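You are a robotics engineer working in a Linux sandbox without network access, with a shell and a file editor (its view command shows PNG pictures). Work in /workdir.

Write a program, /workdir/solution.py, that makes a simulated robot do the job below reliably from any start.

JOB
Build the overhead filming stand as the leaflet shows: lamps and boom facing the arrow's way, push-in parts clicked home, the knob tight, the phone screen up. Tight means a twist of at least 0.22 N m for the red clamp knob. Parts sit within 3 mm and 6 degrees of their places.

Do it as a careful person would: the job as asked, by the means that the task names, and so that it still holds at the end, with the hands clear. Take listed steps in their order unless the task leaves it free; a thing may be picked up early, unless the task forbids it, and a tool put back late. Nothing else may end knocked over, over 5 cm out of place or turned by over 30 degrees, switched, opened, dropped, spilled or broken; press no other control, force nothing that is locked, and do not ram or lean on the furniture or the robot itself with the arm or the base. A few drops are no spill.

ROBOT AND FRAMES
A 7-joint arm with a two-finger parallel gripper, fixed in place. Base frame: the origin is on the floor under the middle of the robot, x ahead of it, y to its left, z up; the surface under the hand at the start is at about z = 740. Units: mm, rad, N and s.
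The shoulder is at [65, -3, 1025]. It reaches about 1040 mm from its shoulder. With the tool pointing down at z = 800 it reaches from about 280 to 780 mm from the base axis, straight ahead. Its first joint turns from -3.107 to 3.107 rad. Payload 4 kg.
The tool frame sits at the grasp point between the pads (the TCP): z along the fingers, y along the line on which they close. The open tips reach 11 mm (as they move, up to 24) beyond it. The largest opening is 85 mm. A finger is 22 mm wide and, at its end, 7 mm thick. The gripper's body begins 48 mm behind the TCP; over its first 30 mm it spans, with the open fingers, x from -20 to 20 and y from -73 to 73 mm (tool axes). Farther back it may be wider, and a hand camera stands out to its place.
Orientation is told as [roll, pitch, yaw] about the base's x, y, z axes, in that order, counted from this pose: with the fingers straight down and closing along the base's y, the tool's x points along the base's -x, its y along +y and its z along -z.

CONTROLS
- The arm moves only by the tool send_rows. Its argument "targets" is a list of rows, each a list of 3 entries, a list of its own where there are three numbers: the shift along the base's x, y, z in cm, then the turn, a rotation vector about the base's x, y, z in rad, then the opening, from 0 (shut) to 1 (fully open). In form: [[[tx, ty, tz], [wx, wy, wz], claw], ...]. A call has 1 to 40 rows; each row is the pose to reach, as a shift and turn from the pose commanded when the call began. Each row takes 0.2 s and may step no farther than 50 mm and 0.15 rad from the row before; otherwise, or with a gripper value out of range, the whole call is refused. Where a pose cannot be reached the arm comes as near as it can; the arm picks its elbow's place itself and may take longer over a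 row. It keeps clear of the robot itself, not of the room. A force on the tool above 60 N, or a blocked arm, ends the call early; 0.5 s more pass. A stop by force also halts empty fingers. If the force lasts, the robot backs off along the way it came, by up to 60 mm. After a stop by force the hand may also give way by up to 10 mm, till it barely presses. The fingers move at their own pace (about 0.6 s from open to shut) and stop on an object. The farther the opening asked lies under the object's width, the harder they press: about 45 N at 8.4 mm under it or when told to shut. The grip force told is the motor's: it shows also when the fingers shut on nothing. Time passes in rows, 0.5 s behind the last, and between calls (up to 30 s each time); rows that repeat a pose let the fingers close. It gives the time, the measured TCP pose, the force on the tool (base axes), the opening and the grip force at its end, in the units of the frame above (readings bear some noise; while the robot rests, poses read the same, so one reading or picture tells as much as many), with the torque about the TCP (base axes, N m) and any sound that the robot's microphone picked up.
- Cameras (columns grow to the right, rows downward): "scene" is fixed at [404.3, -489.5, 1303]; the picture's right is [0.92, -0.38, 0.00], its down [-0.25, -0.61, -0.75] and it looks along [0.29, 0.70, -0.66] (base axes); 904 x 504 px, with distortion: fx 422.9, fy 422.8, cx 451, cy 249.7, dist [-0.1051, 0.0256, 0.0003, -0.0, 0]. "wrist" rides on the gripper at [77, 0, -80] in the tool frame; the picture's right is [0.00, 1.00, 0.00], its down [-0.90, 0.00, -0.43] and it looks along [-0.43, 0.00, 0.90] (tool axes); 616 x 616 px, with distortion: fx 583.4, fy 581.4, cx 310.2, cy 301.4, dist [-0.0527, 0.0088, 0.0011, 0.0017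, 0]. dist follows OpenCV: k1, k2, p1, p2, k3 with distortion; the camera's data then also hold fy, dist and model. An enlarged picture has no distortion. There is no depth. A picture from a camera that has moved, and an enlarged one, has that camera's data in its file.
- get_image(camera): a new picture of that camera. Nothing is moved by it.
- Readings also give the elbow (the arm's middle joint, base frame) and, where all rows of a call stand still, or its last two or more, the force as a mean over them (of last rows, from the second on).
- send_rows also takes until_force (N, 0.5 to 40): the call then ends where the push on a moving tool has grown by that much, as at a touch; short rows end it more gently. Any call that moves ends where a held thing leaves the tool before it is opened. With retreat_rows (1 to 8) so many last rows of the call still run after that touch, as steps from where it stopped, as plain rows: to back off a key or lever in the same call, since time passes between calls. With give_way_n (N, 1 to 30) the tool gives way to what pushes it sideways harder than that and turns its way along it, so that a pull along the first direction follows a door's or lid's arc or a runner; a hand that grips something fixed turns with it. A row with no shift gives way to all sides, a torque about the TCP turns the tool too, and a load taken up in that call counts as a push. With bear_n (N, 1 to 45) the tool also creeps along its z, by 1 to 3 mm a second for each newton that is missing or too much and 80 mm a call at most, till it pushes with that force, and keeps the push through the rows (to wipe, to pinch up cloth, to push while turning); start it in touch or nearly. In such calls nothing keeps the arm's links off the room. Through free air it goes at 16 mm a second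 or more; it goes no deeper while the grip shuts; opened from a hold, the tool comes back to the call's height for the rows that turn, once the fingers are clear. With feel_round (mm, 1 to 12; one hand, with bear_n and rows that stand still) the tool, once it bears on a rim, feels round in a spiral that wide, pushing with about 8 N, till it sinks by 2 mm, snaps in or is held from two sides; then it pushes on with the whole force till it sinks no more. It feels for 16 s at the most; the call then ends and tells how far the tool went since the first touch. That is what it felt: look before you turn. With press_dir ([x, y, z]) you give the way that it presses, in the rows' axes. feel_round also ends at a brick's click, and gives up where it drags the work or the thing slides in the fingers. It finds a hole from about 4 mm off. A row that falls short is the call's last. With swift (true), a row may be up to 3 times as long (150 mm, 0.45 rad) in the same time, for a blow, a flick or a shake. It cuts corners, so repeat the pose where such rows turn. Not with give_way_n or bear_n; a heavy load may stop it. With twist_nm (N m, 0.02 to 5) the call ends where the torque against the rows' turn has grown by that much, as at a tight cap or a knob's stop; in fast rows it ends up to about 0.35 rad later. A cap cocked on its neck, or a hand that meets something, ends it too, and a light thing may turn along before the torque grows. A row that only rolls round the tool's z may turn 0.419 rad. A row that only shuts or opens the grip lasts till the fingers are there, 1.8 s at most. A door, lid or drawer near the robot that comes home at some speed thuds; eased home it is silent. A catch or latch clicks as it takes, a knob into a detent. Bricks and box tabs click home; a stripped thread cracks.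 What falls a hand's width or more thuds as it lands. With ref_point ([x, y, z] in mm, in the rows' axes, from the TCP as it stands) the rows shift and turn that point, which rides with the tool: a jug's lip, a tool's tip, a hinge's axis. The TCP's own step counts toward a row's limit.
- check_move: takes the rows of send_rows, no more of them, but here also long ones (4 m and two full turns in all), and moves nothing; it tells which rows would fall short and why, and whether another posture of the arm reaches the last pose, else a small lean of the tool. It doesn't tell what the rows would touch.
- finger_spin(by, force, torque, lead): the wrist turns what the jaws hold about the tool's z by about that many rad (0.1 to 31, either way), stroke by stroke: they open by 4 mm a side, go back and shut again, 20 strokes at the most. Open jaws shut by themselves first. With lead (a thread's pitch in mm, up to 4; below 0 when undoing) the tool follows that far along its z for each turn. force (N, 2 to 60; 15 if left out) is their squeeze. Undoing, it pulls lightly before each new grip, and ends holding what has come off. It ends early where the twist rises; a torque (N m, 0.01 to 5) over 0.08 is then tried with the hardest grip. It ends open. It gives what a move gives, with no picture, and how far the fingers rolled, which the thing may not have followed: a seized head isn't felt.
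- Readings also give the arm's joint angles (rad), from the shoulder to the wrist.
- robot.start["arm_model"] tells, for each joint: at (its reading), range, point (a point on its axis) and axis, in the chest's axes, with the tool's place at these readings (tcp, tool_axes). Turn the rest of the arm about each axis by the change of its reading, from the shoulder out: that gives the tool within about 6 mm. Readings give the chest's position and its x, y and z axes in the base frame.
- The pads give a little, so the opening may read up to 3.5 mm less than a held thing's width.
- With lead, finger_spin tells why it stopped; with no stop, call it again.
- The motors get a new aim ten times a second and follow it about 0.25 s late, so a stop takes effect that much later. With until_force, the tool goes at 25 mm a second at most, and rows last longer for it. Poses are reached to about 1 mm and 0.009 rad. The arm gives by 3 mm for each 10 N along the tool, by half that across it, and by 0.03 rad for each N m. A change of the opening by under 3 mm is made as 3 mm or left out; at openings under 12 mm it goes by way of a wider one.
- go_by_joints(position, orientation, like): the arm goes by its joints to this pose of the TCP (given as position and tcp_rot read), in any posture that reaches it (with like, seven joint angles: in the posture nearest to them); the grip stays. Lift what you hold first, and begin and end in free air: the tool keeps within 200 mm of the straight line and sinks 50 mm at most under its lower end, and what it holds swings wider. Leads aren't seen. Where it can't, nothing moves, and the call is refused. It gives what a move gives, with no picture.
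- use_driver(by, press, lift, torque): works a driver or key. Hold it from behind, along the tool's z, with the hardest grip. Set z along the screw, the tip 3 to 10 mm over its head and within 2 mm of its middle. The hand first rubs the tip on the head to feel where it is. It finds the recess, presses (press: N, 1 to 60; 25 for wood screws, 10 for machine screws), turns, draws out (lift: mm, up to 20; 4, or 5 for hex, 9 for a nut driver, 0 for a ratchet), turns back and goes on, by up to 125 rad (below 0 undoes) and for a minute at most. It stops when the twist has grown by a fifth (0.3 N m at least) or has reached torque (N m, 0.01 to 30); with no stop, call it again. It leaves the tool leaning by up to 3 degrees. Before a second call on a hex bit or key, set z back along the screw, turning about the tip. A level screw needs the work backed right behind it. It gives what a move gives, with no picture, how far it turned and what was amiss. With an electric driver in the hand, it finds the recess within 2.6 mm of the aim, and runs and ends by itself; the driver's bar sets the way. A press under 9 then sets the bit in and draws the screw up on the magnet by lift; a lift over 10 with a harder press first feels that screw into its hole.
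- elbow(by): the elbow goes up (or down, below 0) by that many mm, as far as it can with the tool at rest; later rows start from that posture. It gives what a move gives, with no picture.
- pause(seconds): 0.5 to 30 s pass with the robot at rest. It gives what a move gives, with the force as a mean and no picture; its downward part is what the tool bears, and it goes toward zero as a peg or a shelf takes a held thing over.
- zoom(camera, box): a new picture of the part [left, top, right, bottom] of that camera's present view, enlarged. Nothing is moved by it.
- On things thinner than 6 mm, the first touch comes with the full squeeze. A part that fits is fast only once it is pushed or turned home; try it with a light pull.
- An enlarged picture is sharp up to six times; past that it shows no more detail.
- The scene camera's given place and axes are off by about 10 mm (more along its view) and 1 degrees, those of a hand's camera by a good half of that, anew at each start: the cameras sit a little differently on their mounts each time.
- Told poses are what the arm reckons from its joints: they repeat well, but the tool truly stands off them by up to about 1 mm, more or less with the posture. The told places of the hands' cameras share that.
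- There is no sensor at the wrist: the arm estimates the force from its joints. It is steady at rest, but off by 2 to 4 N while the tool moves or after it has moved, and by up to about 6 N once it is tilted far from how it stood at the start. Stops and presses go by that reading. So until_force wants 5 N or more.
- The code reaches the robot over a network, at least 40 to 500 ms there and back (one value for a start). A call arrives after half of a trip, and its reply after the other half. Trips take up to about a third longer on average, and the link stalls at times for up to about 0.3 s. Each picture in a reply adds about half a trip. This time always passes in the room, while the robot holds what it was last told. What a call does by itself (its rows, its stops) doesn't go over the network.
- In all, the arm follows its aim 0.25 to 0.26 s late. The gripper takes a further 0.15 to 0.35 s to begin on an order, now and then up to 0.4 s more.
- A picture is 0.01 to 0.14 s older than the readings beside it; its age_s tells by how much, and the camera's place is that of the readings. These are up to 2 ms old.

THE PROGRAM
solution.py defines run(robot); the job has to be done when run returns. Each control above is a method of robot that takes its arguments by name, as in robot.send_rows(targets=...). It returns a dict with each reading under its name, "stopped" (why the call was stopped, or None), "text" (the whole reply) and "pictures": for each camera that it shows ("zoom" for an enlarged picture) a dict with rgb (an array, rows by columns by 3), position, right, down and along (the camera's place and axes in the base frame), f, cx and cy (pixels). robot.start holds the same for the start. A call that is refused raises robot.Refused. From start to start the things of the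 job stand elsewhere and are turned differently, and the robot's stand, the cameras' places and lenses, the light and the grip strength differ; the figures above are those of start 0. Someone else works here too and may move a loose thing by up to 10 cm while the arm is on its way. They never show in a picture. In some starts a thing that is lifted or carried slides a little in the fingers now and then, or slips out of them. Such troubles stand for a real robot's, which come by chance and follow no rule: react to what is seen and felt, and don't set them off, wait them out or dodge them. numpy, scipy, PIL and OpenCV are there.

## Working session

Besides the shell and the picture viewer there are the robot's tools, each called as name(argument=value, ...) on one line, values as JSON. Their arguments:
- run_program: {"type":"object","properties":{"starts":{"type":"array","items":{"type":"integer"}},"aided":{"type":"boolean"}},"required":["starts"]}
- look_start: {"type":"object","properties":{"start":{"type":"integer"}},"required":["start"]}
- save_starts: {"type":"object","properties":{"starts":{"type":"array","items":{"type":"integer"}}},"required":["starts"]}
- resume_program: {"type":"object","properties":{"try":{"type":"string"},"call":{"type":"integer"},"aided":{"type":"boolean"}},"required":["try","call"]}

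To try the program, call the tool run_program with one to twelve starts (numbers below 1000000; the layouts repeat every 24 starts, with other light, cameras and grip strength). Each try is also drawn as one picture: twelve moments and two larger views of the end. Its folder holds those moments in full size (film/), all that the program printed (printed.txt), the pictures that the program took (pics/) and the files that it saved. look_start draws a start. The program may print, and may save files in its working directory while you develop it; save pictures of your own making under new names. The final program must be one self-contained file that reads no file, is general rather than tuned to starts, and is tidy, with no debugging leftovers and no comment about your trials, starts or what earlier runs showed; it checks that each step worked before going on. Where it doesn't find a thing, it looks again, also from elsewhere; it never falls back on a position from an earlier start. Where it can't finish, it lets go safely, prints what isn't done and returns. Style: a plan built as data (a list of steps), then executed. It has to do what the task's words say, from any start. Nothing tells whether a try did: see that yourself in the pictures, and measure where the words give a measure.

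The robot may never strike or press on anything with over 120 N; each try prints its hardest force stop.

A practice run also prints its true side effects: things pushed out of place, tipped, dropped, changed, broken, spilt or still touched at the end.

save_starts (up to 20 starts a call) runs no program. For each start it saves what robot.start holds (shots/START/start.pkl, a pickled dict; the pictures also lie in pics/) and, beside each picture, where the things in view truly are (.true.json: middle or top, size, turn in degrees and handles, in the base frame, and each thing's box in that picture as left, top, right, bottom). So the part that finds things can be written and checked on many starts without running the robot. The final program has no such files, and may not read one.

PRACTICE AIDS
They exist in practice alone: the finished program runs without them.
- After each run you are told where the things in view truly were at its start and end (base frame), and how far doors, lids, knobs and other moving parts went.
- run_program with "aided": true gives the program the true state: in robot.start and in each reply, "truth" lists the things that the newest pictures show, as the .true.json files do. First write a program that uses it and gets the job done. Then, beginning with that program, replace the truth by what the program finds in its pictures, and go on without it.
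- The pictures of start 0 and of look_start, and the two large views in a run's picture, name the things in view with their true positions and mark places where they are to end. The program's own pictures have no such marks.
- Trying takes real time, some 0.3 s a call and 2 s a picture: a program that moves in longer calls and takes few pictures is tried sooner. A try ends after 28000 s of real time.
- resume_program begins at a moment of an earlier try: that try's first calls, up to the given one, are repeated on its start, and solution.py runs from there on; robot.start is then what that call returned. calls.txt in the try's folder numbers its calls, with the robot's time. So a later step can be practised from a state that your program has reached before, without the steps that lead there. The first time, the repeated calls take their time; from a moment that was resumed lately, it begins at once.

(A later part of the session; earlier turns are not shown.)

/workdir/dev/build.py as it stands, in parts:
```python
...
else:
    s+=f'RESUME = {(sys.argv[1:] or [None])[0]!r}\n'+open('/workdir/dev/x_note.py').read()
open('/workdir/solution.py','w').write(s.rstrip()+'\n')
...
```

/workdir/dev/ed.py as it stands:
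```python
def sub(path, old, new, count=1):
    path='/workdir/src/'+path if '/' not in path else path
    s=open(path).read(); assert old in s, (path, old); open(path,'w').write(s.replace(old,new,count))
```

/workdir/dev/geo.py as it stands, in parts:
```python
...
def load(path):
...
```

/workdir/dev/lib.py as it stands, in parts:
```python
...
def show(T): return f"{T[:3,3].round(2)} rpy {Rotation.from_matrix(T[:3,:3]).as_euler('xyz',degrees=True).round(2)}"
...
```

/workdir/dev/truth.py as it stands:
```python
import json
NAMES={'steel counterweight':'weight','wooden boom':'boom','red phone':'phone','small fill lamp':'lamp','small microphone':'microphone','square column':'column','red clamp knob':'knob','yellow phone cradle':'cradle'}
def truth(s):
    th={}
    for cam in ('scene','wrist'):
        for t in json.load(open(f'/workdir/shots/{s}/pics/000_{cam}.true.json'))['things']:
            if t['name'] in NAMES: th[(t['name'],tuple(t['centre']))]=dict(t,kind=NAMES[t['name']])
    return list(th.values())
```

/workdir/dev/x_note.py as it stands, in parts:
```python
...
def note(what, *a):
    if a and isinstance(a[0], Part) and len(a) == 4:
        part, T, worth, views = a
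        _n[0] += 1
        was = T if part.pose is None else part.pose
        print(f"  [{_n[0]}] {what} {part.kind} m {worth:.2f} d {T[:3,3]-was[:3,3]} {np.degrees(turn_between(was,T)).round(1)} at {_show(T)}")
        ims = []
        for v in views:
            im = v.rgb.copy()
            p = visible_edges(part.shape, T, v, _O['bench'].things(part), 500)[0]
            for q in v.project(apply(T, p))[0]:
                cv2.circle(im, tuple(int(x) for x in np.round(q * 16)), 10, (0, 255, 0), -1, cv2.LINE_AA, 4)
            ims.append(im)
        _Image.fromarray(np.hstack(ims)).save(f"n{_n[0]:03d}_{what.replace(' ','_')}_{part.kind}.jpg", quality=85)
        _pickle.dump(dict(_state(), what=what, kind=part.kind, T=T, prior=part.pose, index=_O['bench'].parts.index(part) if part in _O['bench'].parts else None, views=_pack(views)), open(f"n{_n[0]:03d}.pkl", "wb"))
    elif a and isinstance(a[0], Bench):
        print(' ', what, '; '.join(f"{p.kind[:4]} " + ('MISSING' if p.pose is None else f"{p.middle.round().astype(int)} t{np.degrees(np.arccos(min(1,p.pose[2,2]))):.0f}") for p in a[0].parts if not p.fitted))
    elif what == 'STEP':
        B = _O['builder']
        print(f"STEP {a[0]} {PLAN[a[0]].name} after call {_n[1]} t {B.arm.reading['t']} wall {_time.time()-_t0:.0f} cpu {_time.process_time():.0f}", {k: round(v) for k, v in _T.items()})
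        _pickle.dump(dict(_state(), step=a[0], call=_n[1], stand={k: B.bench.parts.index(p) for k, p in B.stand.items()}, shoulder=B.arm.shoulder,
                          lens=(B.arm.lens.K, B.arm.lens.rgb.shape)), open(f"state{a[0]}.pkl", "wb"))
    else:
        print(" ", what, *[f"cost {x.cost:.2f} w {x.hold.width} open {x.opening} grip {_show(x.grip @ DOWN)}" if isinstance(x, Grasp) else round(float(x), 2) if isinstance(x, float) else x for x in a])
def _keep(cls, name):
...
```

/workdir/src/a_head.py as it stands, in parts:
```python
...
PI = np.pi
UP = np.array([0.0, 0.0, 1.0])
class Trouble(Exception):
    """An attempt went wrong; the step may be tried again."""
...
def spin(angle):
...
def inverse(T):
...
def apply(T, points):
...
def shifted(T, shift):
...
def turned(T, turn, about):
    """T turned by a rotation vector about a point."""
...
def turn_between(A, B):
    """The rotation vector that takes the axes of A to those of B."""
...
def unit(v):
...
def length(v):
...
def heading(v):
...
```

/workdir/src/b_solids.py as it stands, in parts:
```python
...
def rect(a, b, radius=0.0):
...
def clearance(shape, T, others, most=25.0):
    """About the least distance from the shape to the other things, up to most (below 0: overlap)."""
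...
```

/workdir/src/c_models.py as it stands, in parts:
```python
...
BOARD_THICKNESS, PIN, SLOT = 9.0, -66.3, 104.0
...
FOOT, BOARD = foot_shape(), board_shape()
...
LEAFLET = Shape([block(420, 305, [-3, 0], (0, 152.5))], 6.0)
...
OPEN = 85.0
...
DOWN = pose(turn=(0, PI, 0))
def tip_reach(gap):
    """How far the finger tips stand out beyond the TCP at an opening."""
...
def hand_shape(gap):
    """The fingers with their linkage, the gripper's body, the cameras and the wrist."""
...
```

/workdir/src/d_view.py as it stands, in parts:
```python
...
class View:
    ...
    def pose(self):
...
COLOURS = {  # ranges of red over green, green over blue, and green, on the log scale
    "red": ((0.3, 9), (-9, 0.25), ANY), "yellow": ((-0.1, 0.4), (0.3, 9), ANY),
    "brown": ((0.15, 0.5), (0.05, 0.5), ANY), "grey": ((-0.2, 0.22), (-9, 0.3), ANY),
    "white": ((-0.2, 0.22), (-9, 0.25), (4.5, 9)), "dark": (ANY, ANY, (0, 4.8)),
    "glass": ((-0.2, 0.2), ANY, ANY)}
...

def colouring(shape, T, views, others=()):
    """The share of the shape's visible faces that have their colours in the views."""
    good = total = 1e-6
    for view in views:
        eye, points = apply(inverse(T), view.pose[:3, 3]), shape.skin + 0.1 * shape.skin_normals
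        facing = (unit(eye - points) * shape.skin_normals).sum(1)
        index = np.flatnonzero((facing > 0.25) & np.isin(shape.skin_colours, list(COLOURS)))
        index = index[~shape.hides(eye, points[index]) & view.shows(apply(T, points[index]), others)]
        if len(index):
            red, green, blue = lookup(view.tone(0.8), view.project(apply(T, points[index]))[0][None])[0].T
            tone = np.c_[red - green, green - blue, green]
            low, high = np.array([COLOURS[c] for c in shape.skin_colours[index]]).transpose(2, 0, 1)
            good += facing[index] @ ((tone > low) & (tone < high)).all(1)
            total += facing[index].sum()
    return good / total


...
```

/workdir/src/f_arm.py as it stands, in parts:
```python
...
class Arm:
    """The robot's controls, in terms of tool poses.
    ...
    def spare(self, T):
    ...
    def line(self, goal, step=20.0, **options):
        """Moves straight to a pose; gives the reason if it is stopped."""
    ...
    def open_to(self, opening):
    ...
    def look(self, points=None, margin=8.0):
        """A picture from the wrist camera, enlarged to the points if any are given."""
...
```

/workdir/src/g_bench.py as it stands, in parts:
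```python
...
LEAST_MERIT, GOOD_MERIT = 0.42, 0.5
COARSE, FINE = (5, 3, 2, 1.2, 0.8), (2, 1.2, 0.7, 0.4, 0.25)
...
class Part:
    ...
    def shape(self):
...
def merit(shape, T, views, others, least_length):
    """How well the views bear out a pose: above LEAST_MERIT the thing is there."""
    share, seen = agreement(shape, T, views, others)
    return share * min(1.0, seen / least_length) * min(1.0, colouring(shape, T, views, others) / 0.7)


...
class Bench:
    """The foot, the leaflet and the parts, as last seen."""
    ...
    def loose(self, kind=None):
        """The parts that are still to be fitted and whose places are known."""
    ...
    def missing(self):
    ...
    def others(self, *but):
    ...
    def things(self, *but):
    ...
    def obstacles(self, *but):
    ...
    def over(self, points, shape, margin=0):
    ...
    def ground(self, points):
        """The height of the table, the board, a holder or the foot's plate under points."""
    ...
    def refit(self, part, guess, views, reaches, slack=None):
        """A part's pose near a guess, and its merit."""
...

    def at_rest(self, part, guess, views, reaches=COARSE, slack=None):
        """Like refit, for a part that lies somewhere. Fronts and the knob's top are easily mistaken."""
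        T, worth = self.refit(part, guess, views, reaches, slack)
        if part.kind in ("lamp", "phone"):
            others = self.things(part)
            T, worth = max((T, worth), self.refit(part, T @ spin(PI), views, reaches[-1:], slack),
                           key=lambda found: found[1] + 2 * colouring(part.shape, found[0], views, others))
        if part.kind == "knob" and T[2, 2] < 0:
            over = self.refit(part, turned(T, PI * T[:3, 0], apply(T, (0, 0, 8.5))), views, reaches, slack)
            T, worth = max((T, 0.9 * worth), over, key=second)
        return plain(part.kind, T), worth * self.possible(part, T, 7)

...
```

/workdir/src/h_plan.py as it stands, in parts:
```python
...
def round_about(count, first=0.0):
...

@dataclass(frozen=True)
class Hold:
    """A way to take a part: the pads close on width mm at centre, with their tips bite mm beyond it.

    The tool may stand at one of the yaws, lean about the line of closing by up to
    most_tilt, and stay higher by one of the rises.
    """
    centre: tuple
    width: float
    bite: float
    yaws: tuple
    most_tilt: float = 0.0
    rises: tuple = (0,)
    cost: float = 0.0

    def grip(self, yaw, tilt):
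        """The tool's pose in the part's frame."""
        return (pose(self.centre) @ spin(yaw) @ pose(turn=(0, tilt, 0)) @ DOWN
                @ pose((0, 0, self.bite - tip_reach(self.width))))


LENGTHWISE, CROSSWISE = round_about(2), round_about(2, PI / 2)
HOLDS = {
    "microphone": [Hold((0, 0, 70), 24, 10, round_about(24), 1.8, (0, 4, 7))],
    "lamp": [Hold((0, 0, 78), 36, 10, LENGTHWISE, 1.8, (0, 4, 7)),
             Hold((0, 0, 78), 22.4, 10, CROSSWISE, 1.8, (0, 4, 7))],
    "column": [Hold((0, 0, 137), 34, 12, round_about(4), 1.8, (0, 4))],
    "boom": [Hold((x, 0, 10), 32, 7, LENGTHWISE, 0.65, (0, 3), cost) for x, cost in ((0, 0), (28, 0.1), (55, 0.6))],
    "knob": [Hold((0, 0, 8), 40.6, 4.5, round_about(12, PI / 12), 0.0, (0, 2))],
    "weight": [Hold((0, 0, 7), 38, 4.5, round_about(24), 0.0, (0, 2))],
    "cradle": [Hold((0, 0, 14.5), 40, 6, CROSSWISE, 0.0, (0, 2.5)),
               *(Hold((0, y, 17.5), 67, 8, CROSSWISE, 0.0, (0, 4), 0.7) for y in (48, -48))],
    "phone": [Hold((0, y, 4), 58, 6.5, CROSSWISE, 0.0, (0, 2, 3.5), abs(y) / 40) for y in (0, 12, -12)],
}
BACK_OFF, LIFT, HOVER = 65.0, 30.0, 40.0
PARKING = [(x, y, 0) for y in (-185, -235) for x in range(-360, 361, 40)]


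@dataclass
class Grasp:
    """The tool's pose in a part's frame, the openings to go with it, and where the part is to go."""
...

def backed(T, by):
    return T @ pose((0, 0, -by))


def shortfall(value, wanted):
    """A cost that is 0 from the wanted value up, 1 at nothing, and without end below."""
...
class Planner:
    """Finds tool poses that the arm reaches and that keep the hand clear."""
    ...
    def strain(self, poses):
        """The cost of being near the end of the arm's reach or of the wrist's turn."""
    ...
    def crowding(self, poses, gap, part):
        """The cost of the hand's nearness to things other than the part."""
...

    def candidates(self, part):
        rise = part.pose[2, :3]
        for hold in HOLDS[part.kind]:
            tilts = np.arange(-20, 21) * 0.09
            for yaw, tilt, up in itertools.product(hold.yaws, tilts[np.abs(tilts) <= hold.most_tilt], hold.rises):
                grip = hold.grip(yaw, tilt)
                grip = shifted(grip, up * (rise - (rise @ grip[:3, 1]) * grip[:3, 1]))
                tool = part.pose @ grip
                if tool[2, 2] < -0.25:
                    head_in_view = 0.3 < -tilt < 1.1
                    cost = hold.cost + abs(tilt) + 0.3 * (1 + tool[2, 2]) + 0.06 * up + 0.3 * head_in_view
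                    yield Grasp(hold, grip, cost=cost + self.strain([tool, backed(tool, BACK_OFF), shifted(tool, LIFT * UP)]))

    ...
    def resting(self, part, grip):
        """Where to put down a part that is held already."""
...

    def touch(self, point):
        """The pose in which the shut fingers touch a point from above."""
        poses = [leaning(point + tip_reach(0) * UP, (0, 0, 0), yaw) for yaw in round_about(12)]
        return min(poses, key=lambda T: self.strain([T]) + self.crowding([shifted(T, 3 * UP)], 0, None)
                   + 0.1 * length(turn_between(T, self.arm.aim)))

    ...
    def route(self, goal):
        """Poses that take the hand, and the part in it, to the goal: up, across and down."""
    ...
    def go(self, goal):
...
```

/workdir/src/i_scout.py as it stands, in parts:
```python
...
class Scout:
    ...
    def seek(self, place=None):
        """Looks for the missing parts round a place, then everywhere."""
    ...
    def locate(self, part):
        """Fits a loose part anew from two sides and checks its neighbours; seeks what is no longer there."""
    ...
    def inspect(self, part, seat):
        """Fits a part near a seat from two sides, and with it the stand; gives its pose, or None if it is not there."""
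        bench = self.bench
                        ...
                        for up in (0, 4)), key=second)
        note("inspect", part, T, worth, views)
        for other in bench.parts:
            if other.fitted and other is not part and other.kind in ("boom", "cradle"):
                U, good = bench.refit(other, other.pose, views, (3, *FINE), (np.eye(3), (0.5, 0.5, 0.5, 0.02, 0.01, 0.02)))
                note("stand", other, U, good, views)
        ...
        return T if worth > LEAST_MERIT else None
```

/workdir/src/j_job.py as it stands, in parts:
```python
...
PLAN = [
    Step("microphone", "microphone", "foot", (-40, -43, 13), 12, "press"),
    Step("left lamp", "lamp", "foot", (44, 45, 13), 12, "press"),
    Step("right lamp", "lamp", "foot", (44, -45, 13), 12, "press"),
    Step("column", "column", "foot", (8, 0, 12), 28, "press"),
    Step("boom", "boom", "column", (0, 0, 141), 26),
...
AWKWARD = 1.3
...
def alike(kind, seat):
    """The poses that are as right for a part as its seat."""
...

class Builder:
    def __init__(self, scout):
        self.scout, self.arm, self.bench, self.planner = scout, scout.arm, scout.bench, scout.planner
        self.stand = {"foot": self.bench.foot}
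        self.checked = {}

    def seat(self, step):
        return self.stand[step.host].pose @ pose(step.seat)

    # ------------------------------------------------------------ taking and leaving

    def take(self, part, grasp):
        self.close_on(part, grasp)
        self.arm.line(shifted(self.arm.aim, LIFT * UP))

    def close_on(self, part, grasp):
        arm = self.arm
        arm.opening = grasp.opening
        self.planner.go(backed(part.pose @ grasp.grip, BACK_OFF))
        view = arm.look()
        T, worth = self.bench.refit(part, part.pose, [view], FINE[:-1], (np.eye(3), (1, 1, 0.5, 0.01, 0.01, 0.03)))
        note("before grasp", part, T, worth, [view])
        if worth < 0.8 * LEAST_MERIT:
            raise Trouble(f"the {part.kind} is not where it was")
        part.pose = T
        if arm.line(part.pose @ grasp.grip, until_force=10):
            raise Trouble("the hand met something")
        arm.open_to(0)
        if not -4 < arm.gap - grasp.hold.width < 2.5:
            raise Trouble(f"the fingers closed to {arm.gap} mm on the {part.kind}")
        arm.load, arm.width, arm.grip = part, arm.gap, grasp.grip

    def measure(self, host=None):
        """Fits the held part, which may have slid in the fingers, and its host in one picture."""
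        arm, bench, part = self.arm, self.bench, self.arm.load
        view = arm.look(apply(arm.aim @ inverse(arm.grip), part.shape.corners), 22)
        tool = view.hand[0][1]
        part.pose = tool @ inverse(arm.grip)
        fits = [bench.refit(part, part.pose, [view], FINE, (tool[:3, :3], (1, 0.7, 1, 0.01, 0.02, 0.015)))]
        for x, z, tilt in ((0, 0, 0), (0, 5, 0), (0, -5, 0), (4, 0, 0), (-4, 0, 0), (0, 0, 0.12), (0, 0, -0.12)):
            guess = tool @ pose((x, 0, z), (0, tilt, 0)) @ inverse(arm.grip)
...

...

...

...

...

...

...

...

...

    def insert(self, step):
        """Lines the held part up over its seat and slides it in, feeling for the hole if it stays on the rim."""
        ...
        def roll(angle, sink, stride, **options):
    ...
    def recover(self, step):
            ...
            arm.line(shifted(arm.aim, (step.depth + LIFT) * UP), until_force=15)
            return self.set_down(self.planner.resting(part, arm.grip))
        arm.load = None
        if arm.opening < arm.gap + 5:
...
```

```bash
cd /workdir; cat > /tmp/e4.py <<'EOF'
exec(open('dev/ed.py').read())
sub('d_view.py', '''def colouring(shape, T, views, others=()):
    """The share of the shape's visible faces that have their colours in the views."""''', '''def colouring(shape, T, views, others=(), colours=tuple(COLOURS)):
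    """How much of the shape's faces the views show in their colours, and how much they show in all."""''')
sub('d_view.py', 'np.isin(shape.skin_colours, list(COLOURS))', 'np.isin(shape.skin_colours, colours)')
sub('d_view.py', '(facing > 0.25) &', '(facing > 0.15) &')
sub('d_view.py', '''            total += facing[index].sum()
    return good / total''', '''            total += facing[index].sum()
    return good, total''')
sub('g_bench.py', '''    return share * min(1.0, seen / least_length) * min(1.0, colouring(shape, T, views, others) / 0.7)''',
'''    coloured, shown = colouring(shape, T, views, others)
    return share * min(1.0, seen / least_length) * min(1.0, coloured / shown / 0.7)''')
sub('g_bench.py', '''            others = self.things(part)
            T, worth = max((T, worth), self.refit(part, T @ spin(PI), views, reaches[-1:], slack),
                           key=lambda found: found[1] + 2 * colouring(part.shape, found[0], views, others))
''', '''            T, worth = max((T, worth), self.refit(part, T @ spin(PI), views, reaches[-1:], slack),
                           key=lambda found: found[1] + self.yellowness(part, found[0], views))
''')
sub('g_bench.py', '''    def at_rest(self''', '''    def yellowness(self, part, T, views):
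        """Above 0 if the views show yellow where a pose has the lamp's face, below 0 if they show none."""
        yellow, shown = colouring(part.shape, T, views, self.things(part), ["yellow"])
        return 2 * yellow - shown

    def at_rest(self''')
sub('i_scout.py', '''        note("inspect", part, T, worth, views)
''', '''        note("inspect", part, T, worth, views)
        if part.kind == "lamp":
            T = max(T, T @ spin(PI), key=lambda U: bench.yellowness(part, U, views))
''')
sub('i_scout.py', '(np.eye(3), (0.5, 0.5, 0.5, 0.02, 0.01, 0.02))', '(np.eye(3), (1.5, 1.5, 0.7, 0.02, 0.02, 0.02))')

s=open('src/h_plan.py').read()
a=s.index('@dataclass(frozen=True)\nclass Hold'); b=s.index('def backed(')
s=s[:a]+'''@dataclass(frozen=True)
class Hold:
    """A way to take a part: the pads close on width mm at centre, with their tips bite mm beyond it.

    The tool may stand at one of the yaws, lean about the line of closing by an angle
    between the tilts, and stay higher by one of the rises.
    """
    centre: tuple
    width: float
    bite: float
    yaws: tuple
    tilts: tuple = (0, 0)
    rises: tuple = (0,)
    cost: float = 0.0

    def grip(self, yaw, tilt):
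        """The tool's pose in the part's frame."""
        return (pose(self.centre) @ spin(yaw) @ pose(turn=(0, tilt, 0)) @ DOWN
                @ pose((0, 0, self.bite - tip_reach(self.width))))


LENGTHWISE, CROSSWISE = round_about(2), round_about(2, PI / 2)
BY_HEAD, BY_SHAFT = (0, 1.8), (1.0, 2.2)
HOLDS = {
    "microphone": [Hold((0, 0, 70), 24, 10, round_about(24), BY_HEAD, (0, 4, 7))],
    "lamp": [Hold((0, 0, 78), 36, 10, LENGTHWISE, BY_HEAD, (0, 4, 7)),
             Hold((0, 0, 78), 22.4, 10, CROSSWISE, BY_HEAD, (0, 4, 7))],
    "column": [Hold((0, 0, 137), 34, 12, round_about(4), BY_HEAD, (0, 4, 9)),
               Hold((0, 0, 105), 20, 9, round_about(4), BY_SHAFT, (0, 4), 0.3)],
    "boom": [Hold((x, 0, 10), 32, 7, LENGTHWISE, (0, 0.65), (0, 3), cost) for x, cost in ((0, 0), (28, 0.1), (55, 0.6))],
    "knob": [Hold((0, 0, 8), 40.6, 4.5, round_about(12, PI / 12), (0, 0), (0, 2))],
    "weight": [Hold((0, 0, 7), 38, 4.5, round_about(24), (0, 0), (0, 2))],
    "cradle": [Hold((0, 0, 14.5), 40, 6, CROSSWISE, (0, 0), (0, 2.5)),
               *(Hold((0, y, 17.5), 67, 8, CROSSWISE, (0, 0), (0, 4), 0.7) for y in (48, -48))],
    "phone": [Hold((0, y, 4), 58, 6.5, CROSSWISE, (0, 0), (0, 2, 3.5), abs(y) / 40) for y in (0, 12, -12)],
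}
TALL = ("microphone", "lamp", "column")
TILTS = np.arange(-34, 35) * 0.09
SKEWS = (0.15, -0.15, 0.3, -0.3, 0.45, -0.45, 0.6, -0.6)
BACK_OFF, LIFT, HOVER = 65.0, 30.0, 40.0
PARKING = [(x, y, -BOARD_THICKNESS) for y in (-185, -235) for x in range(-360, 361, 40)]


@dataclass
class Grasp:
    """The tool's pose in a part's frame, the opening to come with, and where the part is to go.

    across is the hold's line of closing in the part's frame; the pads may stand off it by the angle skew.
    """
    hold: Hold
    grip: np.ndarray
    across: np.ndarray
    skew: float = 0.0
    cost: float = 0.0
    opening: float = OPEN
    seat: np.ndarray = None

    @property
    def widest(self):
        return self.hold.width * np.cos(self.skew) + 30 * np.sin(self.skew)


'''+s[b:]
a=s.index('    def candidates('); b=s.index('    def touch(')
s=s[:a]+'''    def neat_grasps(self, part):
        """Grasps that hold a part squarely, as fitting it asks."""
        rise = part.pose[2, :3]
        for hold in HOLDS[part.kind]:
            tilts = TILTS[(np.abs(TILTS) >= hold.tilts[0]) & (np.abs(TILTS) <= hold.tilts[1])]
            for yaw, tilt, up in itertools.product(hold.yaws, tilts, hold.rises):
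                grip = hold.grip(yaw, tilt)
                grip = shifted(grip, up * (rise - (rise @ grip[:3, 1]) * grip[:3, 1]))
                head_in_view = 0.3 < -tilt < 1.1
                yield Grasp(hold, grip, grip[:3, 1], cost=hold.cost + abs(tilt) + 0.06 * up + 0.3 * head_in_view)

    def rough_grasps(self, part):
        """Grasps at any tilt and askew, which do to move a part out of a tight spot."""
        rise = part.pose[2, :3]
        for hold in HOLDS[part.kind]:
            tips = rect(22, hold.width + 30)
            tips = np.c_[tips, np.full(4, tip_reach(hold.width))]
            for yaw, tilt in itertools.product(hold.yaws[::len(hold.yaws) // 24 + 1], TILTS[::2]):
                square = hold.grip(yaw, tilt)
                across = square[:3, 1]
                if rise @ square[:3, 2] > -0.2 or abs(rise @ across) > 0.8:
                    continue
                for turn in (0 * rise, *(skew * axis for skew in SKEWS for axis in (rise, unit(np.cross(rise, across))))):
                    grip = turned(square, turn, hold.centre)
                    points = apply(part.pose @ grip, tips)
                    least = max(0, 2 + (self.bench.ground(points) - points[:, 2]).max())
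                    for up in (least, least + 4):
                        if up < hold.bite + 1:
                            cost = hold.cost + 0.5 + 2 * length(turn) + 0.08 * up
                            yield Grasp(hold, shifted(grip, up * rise), across, length(turn), cost)

    def taking(self, part, grasp):
        """The cost of the room at the part, with the best opening for it."""
        tool, best = part.pose @ grasp.grip, (np.inf, OPEN)
        way = [backed(tool, back) for back in np.linspace(0, BACK_OFF, 4)]
        closed = self.crowding([tool, shifted(tool, LIFT * UP)], grasp.hold.width, part)
        for side, cost in ((10, 0.0), (6, 0.15), (3.5, 0.5)):
            gap = min(OPEN, grasp.widest + 2 * side)
            if closed + cost < closed + best[0]:
                if all(clearance(hand_shape(round(gap)), T, [(part.shape, part.pose)], 3) > 2.5 for T in way):
                    best = min(best, (cost + self.crowding(way, gap, part), gap))
        return best[0] + closed, best[1]

    def placing(self, part, grasp, seats, depth, sink):
        """The cost of the best of the seats for a grasp, and that seat."""
        ways = [[shifted(seat @ grasp.grip, up * UP) for up in (sink, depth + HOVER)] for seat in seats]
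        ways = [[*way, backed(way[0], BACK_OFF)] for way in ways]
        strains = [self.strain(way) + 0.01 * length(turn_between(part.pose, seat)) + 0.6 * (1 - abs(seat[2, 2]))
                   + abs(seat[:2, 2] @ unit(seat[:2, 3])) for way, seat in zip(ways, seats)]
        best = np.inf, None
        for k in np.argsort(strains):
            if strains[k] < best[0]:
                cost = strains[k] + self.crowding(ways[k], grasp.widest + 10, part)
                cost += self.crowding(ways[k][:1], grasp.hold.width, part)
                best = (cost, seats[k]) if cost < best[0] else best
        return best

    def best(self, part, grasps, seats, depth=0.0, sink=0.0, most=np.inf):
        """The best of the grasps, if one costs under most; seats gives the places that a grasp may bring the part to."""
        grasps, best = [grasp for grasp in grasps if (part.pose @ grasp.grip)[2, 2] < -0.25], None
        for grasp in grasps:
            tool = part.pose @ grasp.grip
            grasp.cost += 0.3 * (1 + tool[2, 2]) + self.strain([tool, backed(tool, BACK_OFF), shifted(tool, LIFT * UP)])
        for grasp in sorted(grasps, key=lambda grasp: grasp.cost):
            if grasp.cost >= most:
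                break
            cost, grasp.opening = self.taking(part, grasp)
            grasp.cost += cost
            if grasp.cost < most:
                cost, grasp.seat = self.placing(part, grasp, seats(grasp), depth, sink)
                grasp.cost += cost
                best, most = (grasp, grasp.cost) if grasp.cost < most else (best, most)
        return best

    def grasp(self, part, seats, depth=0.0, sink=0.0, most=np.inf):
        """The best neat grasp that brings a part to one of the seats."""
        return self.best(part, self.neat_grasps(part), lambda grasp: seats, depth, sink, most)

    def parking(self, part, most=np.inf):
        """The best grasp that brings a part to an open spot."""
        spots = self.open_spots(part)
        grasps = [*self.neat_grasps(part), *self.rough_grasps(part)]
        return self.best(part, grasps, lambda grasp: self.rests(part, grasp, spots), most=most)

    def open_spots(self, part):
        """The two most open spots on the table in front of the board."""
        taken = np.vstack([apply(T, other.corners) for other, T in self.bench.others(part)])[:, :2]

        def cost(spot):
            room = np.linalg.norm(taken - spot[:2], axis=1).min() - part.shape.radius
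            return 9 * shortfall(room, 70) + abs(length(spot[:2]) - 480) / 200 + length(spot - part.middle) / 1000

        return sorted(apply(self.bench.board, PARKING), key=cost)[:2]

    def rests(self, part, grasp, spots):
        """The poses in which a grasp can leave a part at the spots. A tall part is stood up only if it stood before."""
        tips = {"knob": (0, 1, -1), "weight": (0, 2)}.get(part.kind, (0,))
        if part.kind in TALL:
            tips = (1, -1, 0) if part.pose[2, 2] > 0.99 and not grasp.skew else (1, -1)
        seats = []
        for spot, tip, yaw in itertools.product(spots, tips, round_about(12, heading(self.bench.board[:3, 0]))):
            T = spin(yaw) @ pose(turn=tip * PI / 2 * grasp.across)
            corners = apply(T, part.shape.corners)
            shift = spot - np.r_[apply(T, part.shape.middle)[:2], corners[:, 2].min()]
            if (T @ grasp.grip)[2, 2] < -0.25 and not self.bench.over(corners + shift, BOARD, 8).any():
                seats.append(shifted(T, shift))
        return seats

'''+s[b:]
open('src/h_plan.py','w').write(s)

s=open('src/j_job.py').read()
a=s.index('class Builder'); b=s.index('    def insert(')
s=s[:a]+'''class Builder:
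    """Carries out steps. stand holds the parts that are at their seats, by their steps' names."""

    def __init__(self, scout):
        self.scout, self.arm, self.bench, self.planner = scout, scout.arm, scout.bench, scout.planner
        self.stand = {"foot": self.bench.foot}
        self.checked, self.parked = {}, set()
        self.grasp = None

    def seat(self, step):
        return self.stand[step.host].pose @ pose(step.seat)

    # ------------------------------------------------------------ taking and leaving

    def close_on(self, part, grasp):
        """Looks once more from close by, then closes the fingers on a part."""
        arm, self.grasp = self.arm, grasp
        arm.opening = grasp.opening
        self.planner.go(backed(part.pose @ grasp.grip, BACK_OFF))
        view = arm.look()
        T, worth = self.bench.refit(part, part.pose, [view], FINE[:-1], (np.eye(3), (1, 1, 0.5, 0.01, 0.01, 0.03)))
        note("before grasp", part, T, worth, [view])
        if worth < 0.8 * LEAST_MERIT:
            raise Trouble(f"the {part.kind} is not where it was")
        part.pose = T
        if arm.line(part.pose @ grasp.grip, until_force=10):
            raise Trouble("the hand met something")
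        arm.open_to(0)
        if not grasp.hold.width - 4 < arm.gap < max(grasp.widest, grasp.hold.width) + 2.5 + 15 * grasp.skew:
            raise Trouble(f"the fingers closed to {arm.gap} mm on the {part.kind}")
        arm.load, arm.width, arm.grip = part, grasp.hold.width, grasp.grip

    def take(self, part, grasp):
        self.close_on(part, grasp)
        self.arm.line(shifted(self.arm.aim, LIFT * UP))

    def measure(self, host=None):
        """Fits the held part, which may have slid in the fingers, and its host in one picture; tells if that worked."""
        arm, bench, part = self.arm, self.bench, self.arm.load
        view = arm.look(apply(arm.aim @ inverse(arm.grip), part.shape.corners), 22)
        tool = view.hand[0][1]
        part.pose = tool @ inverse(arm.grip)
        fits = [bench.refit(part, part.pose, [view], FINE, (tool[:3, :3], (1, 0.7, 1, 0.01, 0.02, 0.015)))]
        for x, z, tilt in ((0, 0, 0), (0, 5, 0), (0, -5, 0), (4, 0, 0), (-4, 0, 0), (0, 0, 0.12), (0, 0, -0.12)):
            guess = tool @ pose((x, 0, z), (0, tilt, 0)) @ inverse(arm.grip)
            fits.append(bench.refit(part, guess, [view], (4, 3, *FINE), (tool[:3, :3], (5, 0.7, 5, 0.01, 0.15, 0.015))))
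        T, worth = max(fits, key=second)
        T, worth = fits[0] if fits[0][1] > 0.93 * worth else (T, worth)
        note("in hand", part, T, worth, [view])
        if worth < 0.7 * LEAST_MERIT:
            return False
        part.pose, arm.grip = T, inverse(T) @ tool
        if host:
            T, worth = bench.refit(host, host.pose, [view], FINE, (np.eye(3), (1, 1, 0.3, 0.001, 0.001, 0.004)))
            note("host", host, T, worth, [view])
            host.pose = T if worth > 0.7 * LEAST_MERIT else host.pose
        return True

    def let_go(self):
        arm = self.arm
        arm.load.pose, arm.load = arm.tool @ inverse(arm.grip), None
        arm.open_to(arm.gap + 14)
        arm.line(backed(arm.aim, BACK_OFF))

    def set_down(self, seat):
        """Puts the held part down on the table."""
        arm = self.arm
        self.planner.go(shifted(seat @ arm.grip, HOVER * UP))
        if not self.grasp.skew:
            self.measure()
        if not arm.line(shifted(seat @ arm.grip, 6 * UP), until_force=7):
            arm.line(shifted(seat @ arm.grip, -4 * UP), step=3, until_force=6)
        self.let_go()

    def park(self, part, most=np.inf):
        """Moves a part to an open spot, if that costs less than most."""
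        grasp = self.planner.parking(part, most)
        note("park", part.kind, grasp)
        if grasp:
            self.take(part, grasp)
            self.set_down(grasp.seat)
            self.parked.add(part)
        return grasp

    # ------------------------------------------------------------ looking ahead

    def later_cost(self, part, steps):
        """What taking a part will cost once the steps before its own have made the stand bigger."""
        future = copy.copy(self.bench)
        last = max(k for k, step in enumerate(steps) if step.kind == part.kind)
        gone = {step.kind for step in steps[:last]} - {part.kind}
        future.parts = [other for other in self.bench.parts if other.fitted or other.kind not in gone]
        poses = {name: other.pose for name, other in self.stand.items()}
        for step in steps[:last]:
            poses[step.name] = poses[step.host] @ pose(step.seat)
            future.parts.append(Part(step.kind, poses[step.name], True))
        step = steps[last]
        seats = alike(part.kind, poses[step.host] @ pose(step.seat))
        grasp = Planner(self.arm, future).grasp(part, seats, step.depth, step.short, 3 * AWKWARD)
        return grasp.cost if grasp else np.inf

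    def clear_ahead(self, steps):
        """Parks the parts that the growing stand would keep the hand from."""
        for part in self.bench.loose():
            if part.kind in (*TALL, steps[0].kind) or part.pose is None:
                continue
            if part in self.checked and length(self.checked[part] - part.middle) < 6:
                continue
            cost = self.later_cost(part, steps)
            note("ahead", part.kind, cost)
            if cost > AWKWARD and self.planner.parking(part, cost - 0.5):
                while part.pose is not None and not self.scout.locate(part):
                    pass
                if part.pose is None:
                    continue
                cost = self.later_cost(part, steps)
                if cost > AWKWARD:
                    self.park(part, min(cost - 0.5, 2 * AWKWARD))
                    continue
            if cost <= AWKWARD:
                self.checked[part] = part.middle

    # ------------------------------------------------------------ putting a part in

    def choose(self, step):
        """A part for the step and a grasp that takes it to its seat, after parking it if need be."""
        for _ in range(6):
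            if not self.bench.loose(step.kind):
                self.scout.seek()
            if not self.bench.loose(step.kind):
                raise Trouble(f"no {step.kind} was found")
            if not all(part.pose is not None and self.scout.locate(part) for part in self.bench.loose(step.kind)):
                continue
            choices = [(part, self.planner.grasp(part, alike(step.kind, self.seat(step)), step.depth, step.short))
                       for part in self.bench.loose(step.kind)]
            part, grasp = min(choices, key=lambda choice: choice[1].cost if choice[1] else np.inf)
            note("grasp", grasp)
            if not grasp:
                if not any(self.park(part) for part, _ in choices):
                    break
            elif grasp.cost < 2 * AWKWARD or part in self.parked or not self.park(part, grasp.cost - AWKWARD):
                turn = inverse(self.seat(step)) @ grasp.seat
                part.pose, grasp.grip, grasp.across = part.pose @ inverse(turn), turn @ grasp.grip, apply(turn, grasp.across)
                return part, grasp
        raise Trouble(f"no way to take the {step.kind}")

'''+s[b:]
open('src/j_job.py','w').write(s)
sub('j_job.py','''            return self.set_down(self.planner.resting(part, arm.grip))
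''','''            self.grasp.grip = arm.grip
            seat = self.planner.placing(part, self.grasp, self.planner.rests(part, self.grasp, self.planner.open_spots(part)), 0, 0)[1]
            if seat is None:
                raise Trouble(f"no place to put the {part.kind} down")
            return self.set_down(seat)
''')
sub('dev/x_note.py', 'w {x.hold.width} open', 'w {x.hold.width} skew {x.skew:.2f} open')
EOF
python3 /tmp/e4.py
cat > dev/t13.py <<'EOF'
exec(open('/workdir/dev/lib.py').read())
import time
def note(*a): pass
C=pickle.load(open('dev/calib.pkl','rb'))
class R:
    def __init__(s,n): s.start=pickle.load(open(f'shots/{n}/start.pkl','rb'))
class S: pass
def c(g): return round(g.cost,2) if g else None
for s in map(int,sys.argv[1:]):
    F,m,L=C[s]; b=Bench(F); b.leaflet=L; arm=Arm(R(s)); pl=Planner(arm,b)
    for p,(k,T) in zip(b.parts[1:],pickle.load(open(f'dev/bench{s}.pkl','rb'))[-10:]): p.pose=T
    sc=S(); sc.arm,sc.bench,sc.planner=arm,b,pl; sc.locate=lambda p:True
    B=Builder(sc)
    def park(part,most=np.inf):
        t=time.time(); g=pl.parking(part,most); print('      park',part.kind,c(g),'most',round(most,2), g and (apply(inverse(F),g.seat[:3,3]).round(),g.seat[:3,2].round(1),'skew',round(g.skew,2),'tool z',(part.pose@g.grip)[:3,2].round(2),'w',g.hold.width,round(g.opening)),round(time.time()-t),'s')
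        if g: part.pose=g.seat; B.parked.add(part)
        return g
    B.park=park; sc.seek=lambda *a:None
    print('start',s); line=''
    for k,step in enumerate(PLAN):
        t=time.time(); B.clear_ahead(PLAN[k:]); t0=time.time()-t; t=time.time()
        try:
            p,g=B.choose(step)
        except Trouble as e:
            print('   !!!',step.name,e,round(time.time()-t,1)); p=(b.loose(step.kind) or b.missing())[0]; p.pose=B.stand[step.host].pose@pose(step.seat); p.fitted=True; B.stand[step.name]=p; continue
        t1=time.time()-t
        arm.aim=shifted(p.pose@g.grip,LIFT*UP); arm.reading=dict(arm.reading,finger_gap=g.hold.width); arm.reading['joint angles']=[0]*6+[arm.roll(arm.aim)]; arm.opening=0; arm.load,arm.grip=p,g.grip
        try: w=pl.route(shifted(B.seat(step)@g.grip,(step.depth+HOVER)*UP)); r=''
        except Trouble as e: r='!!!'+str(e)
        arm.load=None
        line+=' | %s %.2f t%.0f %.0f+%.0fs%s'%(step.kind[:3],g.cost,np.degrees(np.arccos(-g.grip[2,2])),t0,t1,r)
        p.pose=B.seat(step); p.fitted=True; B.stand[step.name]=p
    print(line)
EOF
export OMP_NUM_THREADS=1; (timeout 550 python3 -u dev/t13.py 0 1 3 4 5 6 > /tmp/o1 2>&1 &  timeout 550 python3 -u dev/t13.py 2 9 7 8 10 11 > /tmp/o2 2>&1; wait); cat /tmp/o1 /tmp/o2
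```

```text
start 0
      park lamp None most inf None 1 s
   !!! right lamp no way to take the lamp 1.2
/workdir/dev/t13.py:31: RuntimeWarning: invalid value encountered in arccos
  line+=' | %s %.2f t%.0f %.0f+%.0fs%s'%(step.kind[:3],g.cost,np.degrees(np.arccos(-g.grip[2,2])),t0,t1,r)
 | mic 0.38 t10 2+3s | lam 0.50 t26 0+0s | col 0.01 tnan 0+0s | boo 0.22 tnan 0+0s | kno 0.00 tnan 0+0s | wei 0.00 tnan 0+1s | wei 0.00 tnan 0+0s | cra 0.16 tnan 0+0s | pho 0.00 tnan 0+0s
start 1
      park lamp 0.4 most 3.29 (array([-280., -235.,   -9.]), array([0., 0., 1.]), 'skew', 0.0, 'tool z', array([ 0.29, -0.01, -0.96]), 'w', 22.4, 42) 1 s
 | mic 0.09 t5 1+1s | lam 0.19 t10 0+7s | lam 0.20 t10 0+0s | col 0.00 t0 0+0s | boo 0.16 t5 0+0s | kno 0.00 t0 0+0s | wei 0.00 t0 0+1s | wei 0.00 t0 0+0s | cra 0.71 t0 0+0s | pho 0.00 t0 0+0s
start 3
      park weight 0.0 most 2.6 (array([ 240., -185.,   -9.]), array([0., 0., 1.]), 'skew', 0.0, 'tool z', array([ 0., -0., -1.]), 'w', 38, 58) 1 s
 | mic 0.00 tnan 4+1s | lam 0.10 t5 0+0s | lam 0.50 t26 0+0s | col 0.10 t5 0+0s | boo 0.13 t5 0+0s | kno 0.00 tnan 0+0s | wei 0.00 tnan 0+1s | wei 0.03 tnan 0+0s | cra 0.70 tnan 0+0s | pho 0.00 tnan 0+0s
start 4
      park weight 0.0 most 2.6 (array([-280., -185.,   -9.]), array([0., 0., 1.]), 'skew', 0.0, 'tool z', array([ 0., -0., -1.]), 'w', 38, 58) 1 s
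 | mic 0.00 t0 3+1s | lam 0.02 t0 0+0s | lam 0.21 t10 0+0s | col 0.01 t0 0+0s | boo 0.01 t0 0+0s | kno 0.00 t0 0+0s | wei 0.00 t0 0+1s | wei 0.00 t0 0+0s | cra 0.16 t0 0+0s | pho 0.00 t0 0+0s
start 5
 | mic 0.09 t5 1+1s | lam 0.29 t15 0+1s | lam 0.28 t15 0+0s | col 0.00 tnan 0+0s | boo 0.20 t5 0+0s | kno 0.00 tnan 0+0s | wei 0.00 tnan 0+1s | wei 0.00 tnan 0+0s | cra 0.02 tnan 0+0s | pho 0.00 tnan 0+0s
start 6
 | mic 0.09 t5 1+1s | lam 0.20 t10 0+2s | lam 0.22 t10 0+0s | col 0.00 tnan 0+0s | boo 0.29 t10 0+0s | kno 0.00 tnan 0+0s | wei 0.00 tnan 0+1s | wei 0.02 tnan 0+0s | cra 0.02 tnan 0+0s | pho 0.00 tnan 0+0s
start 2
      park weight 0.0 most 2.6 (array([ 320., -185.,   -9.]), array([0., 0., 1.]), 'skew', 0.0, 'tool z', array([ 0., -0., -1.]), 'w', 38, 58) 1 s
      park weight 0.0 most 2.6 (array([-280., -235.,   -9.]), array([0., 0., 1.]), 'skew', 0.0, 'tool z', array([ 0., -0., -1.]), 'w', 38, 58) 1 s
      park column None most 1.89 None 11 s
 | mic 0.00 t0 8+1s | lam 0.11 t5 1+0s | lam 0.30 t15 0+0s | col 3.19 t67 0+13s | boo 0.00 t0 0+0s | kno 0.00 t0 0+0s | wei 0.00 t0 0+1s | wei 0.00 t0 0+0s | cra 0.00 t0 0+0s | pho 0.00 t0 0+0s
start 9
      park knob 0.54 most 2.6 (array([-280., -235.,   -9.]), array([0., 0., 1.]), 'skew', 0.0, 'tool z', array([ 0.24, -0.  , -0.97]), 'w', 40.6, 61) 1 s
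 | mic 0.05 t0 3+1s | lam 1.08 t41 0+1s | lam 1.59 t62 0+1s | col 0.01 t0 0+0s | boo 0.00 t0 0+0s | kno 0.00 t0 0+0s | wei 0.00 t0 0+1s | wei 0.00 t0 0+0s | cra 0.16 t0 0+0s | pho 0.00 t0 0+0s
start 7
 | mic 0.00 t0 1+1s | lam 0.11 t5 0+0s | lam 0.20 t5 0+0s | col 0.00 t0 0+0s | boo 0.00 t0 0+0s | kno 0.00 t0 0+0s | wei 0.00 t0 0+1s | wei 0.00 t0 0+0s | cra 0.16 t0 0+0s | pho 0.00 t0 0+0s
start 8
      park weight 0.0 most 2.6 (array([-320., -185.,   -9.]), array([0., 0., 1.]), 'skew', 0.0, 'tool z', array([ 0., -0., -1.]), 'w', 38, 58) 1 s
 | mic 0.42 t21 4+3s | lam 0.07 t0 0+3s | lam 2.24 t57 0+2s | col 0.00 t0 0+0s | boo 0.00 t0 0+0s | kno 0.00 t0 0+0s | wei 0.00 t0 0+1s | wei 0.00 t0 0+0s | cra 0.16 t0 0+0s | pho 0.00 t0 0+0s
start 10
 | mic 0.48 t26 1+3s | lam 1.02 t41 0+3s | lam 0.68 t31 0+1s | col 0.00 t0 0+0s | boo 0.03 t0 0+0s | kno 0.00 t0 0+0s | wei 0.00 t0 0+1s | wei 0.01 t0 0+0s | cra 0.95 t0 0+0s | pho 0.00 t0 0+0s
start 11
/workdir/dev/t13.py:31: RuntimeWarning: invalid value encountered in arccos
  line+=' | %s %.2f t%.0f %.0f+%.0fs%s'%(step.kind[:3],g.cost,np.degrees(np.arccos(-g.grip[2,2])),t0,t1,r)
 | mic 0.99 t15 1+6s | lam 0.31 t15 0+1s | lam 0.14 t5 0+0s | col 0.01 tnan 0+0s | boo 0.00 tnan 0+0s | kno 0.00 tnan 0+0s | wei 0.00 tnan 0+1s | wei 0.00 tnan 0+0s | cra 0.01 tnan 0+0s | pho 0.00 tnan 0+0s
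```

```bash
cd /workdir; cat > dev/t22.py <<'EOF'
exec(open('/workdir/dev/lib.py').read())
import time
def note(*a): pass
C=pickle.load(open('dev/calib.pkl','rb'))
class R:
    def __init__(s,n): s.start=pickle.load(open(f'shots/{n}/start.pkl','rb'))
s=0
F,m,L=C[s]; b=Bench(F); b.leaflet=L; arm=Arm(R(s)); pl=Planner(arm,b)
for p,(k,T) in zip(b.parts[1:],pickle.load(open(f'dev/bench{s}.pkl','rb'))[-10:]): p.pose=T
p=[q for q in b.parts if q.kind=='lamp' and q.pose[2,2]<.5][0]
print(show(F),show(L),show(p.pose),'in leaflet frame',apply(inverse(L),apply(p.pose,(0,0,78))), 'shoulder',arm.shoulder)
rows=[]
for g in [*pl.neat_grasps(p),*pl.rough_grasps(p)]:
    T=p.pose@g.grip
    if T[2,2]>-.25: continue
    sp=min(arm.spare(U) for U in (T,backed(T,BACK_OFF),shifted(T,LIFT*UP)))
    if sp<-15: continue
    hand=hand_shape(round(g.widest+8))
    names=['board','leaflet','table','wall','easel']
    O=[(BOARD,b.board),(LEAFLET,b.leaflet),*b.obstacles(p)[-3:]]
    cl=[min(clearance(hand,U,[o],20) for U in (T,backed(T,BACK_OFF))) for o in O]
    own=clearance(hand,T,[(p.shape,p.pose)],5)
    rows.append((min(*cl,sp,own),f"w{g.hold.width} skew {g.skew:.2f} z {T[:3,2].round(2)} x {T[:3,0].round(2)} y {T[:3,1].round(2)} spare {sp:.0f} cl {np.round(cl,1)} own {own:.1f}"))
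for r in sorted(rows,reverse=True)[:25]: print(r[1])
print(len(rows))
EOF
OMP_NUM_THREADS=1 python3 dev/t22.py
```

```text
[575.    92.69 750.42] rpy [  0.02   0.06 -90.  ] [769.36  54.13 743.55] rpy [ 60.02   0.02 -90.1 ] [988.36 282.21 753.44] rpy [ 64.12 -90.   -65.31] in leaflet frame [-229.944   78.769 -116.901] shoulder [  59.9    0.  1024.9]
w36 skew 0.15 z [ 0.62 -0.13 -0.77] x [0.79 0.08 0.61] y [-0.02 -0.99  0.15] spare -2 cl [20.  -7.6  3.5 20.   8. ] own 3.5
w36 skew 0.15 z [ 0.62 -0.13 -0.77] x [-0.79 -0.08 -0.61] y [ 0.02  0.99 -0.15] spare -2 cl [20.  -7.6  3.5 20.   8. ] own 3.5
w36 skew 0.15 z [ 0.75 -0.11 -0.65] x [0.66 0.1  0.74] y [-0.02 -0.99  0.15] spare 37 cl [20.  -8.9  3.3 20.   7. ] own 3.5
w36 skew 0.15 z [ 0.75 -0.11 -0.65] x [-0.66 -0.1  -0.74] y [ 0.02  0.99 -0.15] spare 37 cl [20.  -8.9 -4.2 20.  -0.6] own 3.5
w36 skew 0.15 z [ 0.61 -0.11 -0.78] x [ 0.77 -0.13  0.62] y [-0.17 -0.99 -0.  ] spare 0 cl [20.  -8.9  7.1 20.   3.9] own 4.5
w36 skew 0.15 z [ 0.61 -0.11 -0.78] x [-0.77  0.13 -0.62] y [0.17 0.99 0.  ] spare 0 cl [20.  -8.9  7.1 20.   3.9] own 4.5
w36 skew 0.15 z [ 0.61 -0.11 -0.78] x [-0.77  0.13 -0.62] y [0.17 0.99 0.  ] spare 0 cl [20.  -8.9  3.1 20.   0.1] own 4.5
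w36 skew 0.15 z [ 0.61 -0.11 -0.78] x [ 0.77 -0.13  0.62] y [-0.17 -0.99 -0.  ] spare 0 cl [20.  -8.9  3.1 20.   0.1] own 4.5
w36 skew 0.45 z [ 0.76 -0.39 -0.51] x [ 0.46 -0.23  0.86] y [-0.45 -0.89 -0.  ] spare -9 cl [20.  -4.7  3.9 20.   4.2] own 5.0
w36 skew 0.45 z [ 0.76 -0.39 -0.51] x [ 0.46 -0.23  0.86] y [-0.45 -0.89 -0.  ] spare -10 cl [20.  -3.4 -0.1 20.   0.2] own 5.0
w36 skew 0.30 z [ 0.81 -0.27 -0.51] x [ 0.49 -0.16  0.86] y [-0.32 -0.95 -0.  ] spare 24 cl [ 20.  -10.1  -0.1  20.   -0. ] own 4.9
w36 skew 0.15 z [ 0.74 -0.13 -0.66] x [ 0.65 -0.11  0.75] y [-0.17 -0.99 -0.  ] spare 32 cl [ 20.  -10.1   6.8  20.    3.9] own 4.5
w36 skew 0.15 z [ 0.74 -0.13 -0.66] x [-0.65  0.11 -0.75] y [0.17 0.99 0.  ] spare 32 cl [ 20.  -10.1  -2.3  20.    3.9] own 4.5
w36 skew 0.30 z [ 0.71 -0.24 -0.66] x [-0.63  0.21 -0.75] y [0.32 0.95 0.  ] spare 7 cl [ 20.  -10.3  -6.3  20.    0.3] own 4.9
w36 skew 0.30 z [ 0.71 -0.24 -0.66] x [ 0.63 -0.21  0.75] y [-0.32 -0.95 -0.  ] spare 7 cl [ 20.  -10.3   3.2  20.    0.3] own 4.9
w36 skew 0.15 z [ 0.74 -0.13 -0.66] x [-0.65  0.11 -0.75] y [0.17 0.99 0.  ] spare 32 cl [ 19.5 -10.6  -6.3  20.   -0.1] own 4.5
w36 skew 0.15 z [ 0.74 -0.13 -0.66] x [ 0.65 -0.11  0.75] y [-0.17 -0.99 -0.  ] spare 32 cl [ 20.  -10.6   2.8  20.   -0.1] own 4.5
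w36 skew 0.15 z [ 0.85 -0.15 -0.51] x [ 0.51 -0.09  0.86] y [-0.17 -0.99 -0.  ] spare 54 cl [ 20.  -10.8   3.9  20.    3.7] own 4.5
w36 skew 0.15 z [ 0.86 -0.09 -0.51] x [0.52 0.12 0.85] y [-0.02 -0.99  0.15] spare 65 cl [ 20.  -11.    1.9  20.    3.8] own 3.6
w36 skew 0.60 z [ 0.63  0.41 -0.66] x [0.55 0.36 0.75] y [ 0.55 -0.84 -0.  ] spare 60 cl [ 20.  -11.2   3.8  20.    0.8] own 5.0
w36 skew 0.60 z [ 0.63  0.41 -0.66] x [-0.55 -0.36 -0.75] y [-0.55  0.84  0.  ] spare 60 cl [ 20.  -11.2  -6.2  20.   -1.4] own 5.0
w36 skew 0.30 z [ 0.71 -0.24 -0.66] x [-0.63  0.21 -0.75] y [0.32 0.95 0.  ] spare 7 cl [ 20.  -11.3  -2.3  20.    3.9] own 4.9
w36 skew 0.30 z [ 0.71 -0.24 -0.66] x [ 0.63 -0.21  0.75] y [-0.32 -0.95 -0.  ] spare 7 cl [ 20.  -11.3   7.2  20.    3.9] own 4.9
w36 skew 0.15 z [ 0.85 -0.15 -0.51] x [ 0.51 -0.09  0.86] y [-0.17 -0.99 -0.  ] spare 53 cl [ 20.  -11.4  -0.1  20.   -0.3] own 4.5
w36 skew 0.60 z [ 0.72  0.47 -0.51] x [0.43 0.28 0.86] y [ 0.55 -0.84 -0.  ] spare 86 cl [ 20.  -11.6  -0.   20.   -1.4] own 5.0
188
```

save_starts(starts=[24,48,26,50,33,57])

```text
shots/24: start.pkl, pics/000_scene.true.json, pics/000_wrist.true.json
shots/48: start.pkl, pics/000_scene.true.json, pics/000_wrist.true.json
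shots/26: start.pkl, pics/000_scene.true.json, pics/000_wrist.true.json
shots/50: start.pkl, pics/000_scene.true.json, pics/000_wrist.true.json
shots/33: start.pkl, pics/000_scene.true.json, pics/000_wrist.true.json
shots/57: start.pkl, pics/000_scene.true.json, pics/000_wrist.true.json
```

```bash
cd /workdir; python3 - <<'EOF'
exec(open('/workdir/dev/truth.py').read())
for s in (0,24,48,2,26,50,9,33,57):
    print(s,[(t['kind'][:4],[round(c) for c in t['centre']],t['yaw'],t['tilt']) for t in sorted(truth(s),key=lambda t:t['kind']) if t['kind'] in ('lamp','column','knob','microphone')])
EOF
```

```text
0 [('colu', [641, 246, 833], 60.0, 0), ('knob', [522, 325, 756], -1.0, 0), ('lamp', [740, 416, 786], -15.0, 0), ('micr', [689, 189, 791], -54.0, 0)]
24 [('colu', [640, 247, 833], 60.0, 0), ('knob', [522, 325, 756], -1.0, 0), ('lamp', [740, 416, 786], -15.0, 0), ('lamp', [941, 284, 750], -1.0, 87), ('micr', [689, 189, 791], -54.0, 0)]
48 [('colu', [640, 247, 833], 60.0, 0), ('knob', [522, 325, 756], -1.0, 0), ('lamp', [740, 416, 786], -15.0, 0), ('lamp', [941, 284, 750], -1.0, 87), ('micr', [689, 189, 791], -54.0, 0)]
2 [('colu', [779, 55, 815], -125.0, 36), ('knob', [472, 246, 756], 29.0, 0), ('lamp', [719, 373, 786], 158.0, 0), ('lamp', [710, 286, 795], 17.0, 0), ('micr', [582, 229, 791], 141.0, 0)]
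26 [('colu', [779, 55, 815], -125.0, 36), ('knob', [472, 246, 756], 29.0, 0), ('lamp', [719, 373, 786], 158.0, 0), ('lamp', [710, 286, 795], 17.0, 0), ('micr', [582, 229, 791], 141.0, 0)]
50 [('colu', [779, 55, 815], -125.0, 36), ('knob', [472, 246, 756], 29.0, 0), ('lamp', [719, 373, 786], 158.0, 0), ('lamp', [710, 286, 795], 17.0, 0), ('micr', [582, 229, 791], 141.0, 0)]
9 [('colu', [691, 29, 833], 66.0, 0), ('knob', [458, 128, 754], 73.0, 26), ('lamp', [610, 297, 759], 149.0, 87), ('lamp', [597, 544, 750], 106.0, 87), ('micr', [721, 189, 791], 99.0, 0)]
33 [('colu', [691, 29, 833], 66.0, 0), ('knob', [458, 128, 754], 73.0, 26), ('lamp', [610, 297, 759], 149.0, 87), ('lamp', [597, 544, 750], 106.0, 87), ('micr', [721, 189, 791], 99.0, 0)]
57 [('colu', [691, 29, 833], 66.0, 0), ('knob', [458, 128, 754], 73.0, 26), ('lamp', [610, 297, 759], 149.0, 87), ('lamp', [597, 544, 750], 106.0, 87), ('micr', [721, 189, 791], 99.0, 0)]
```

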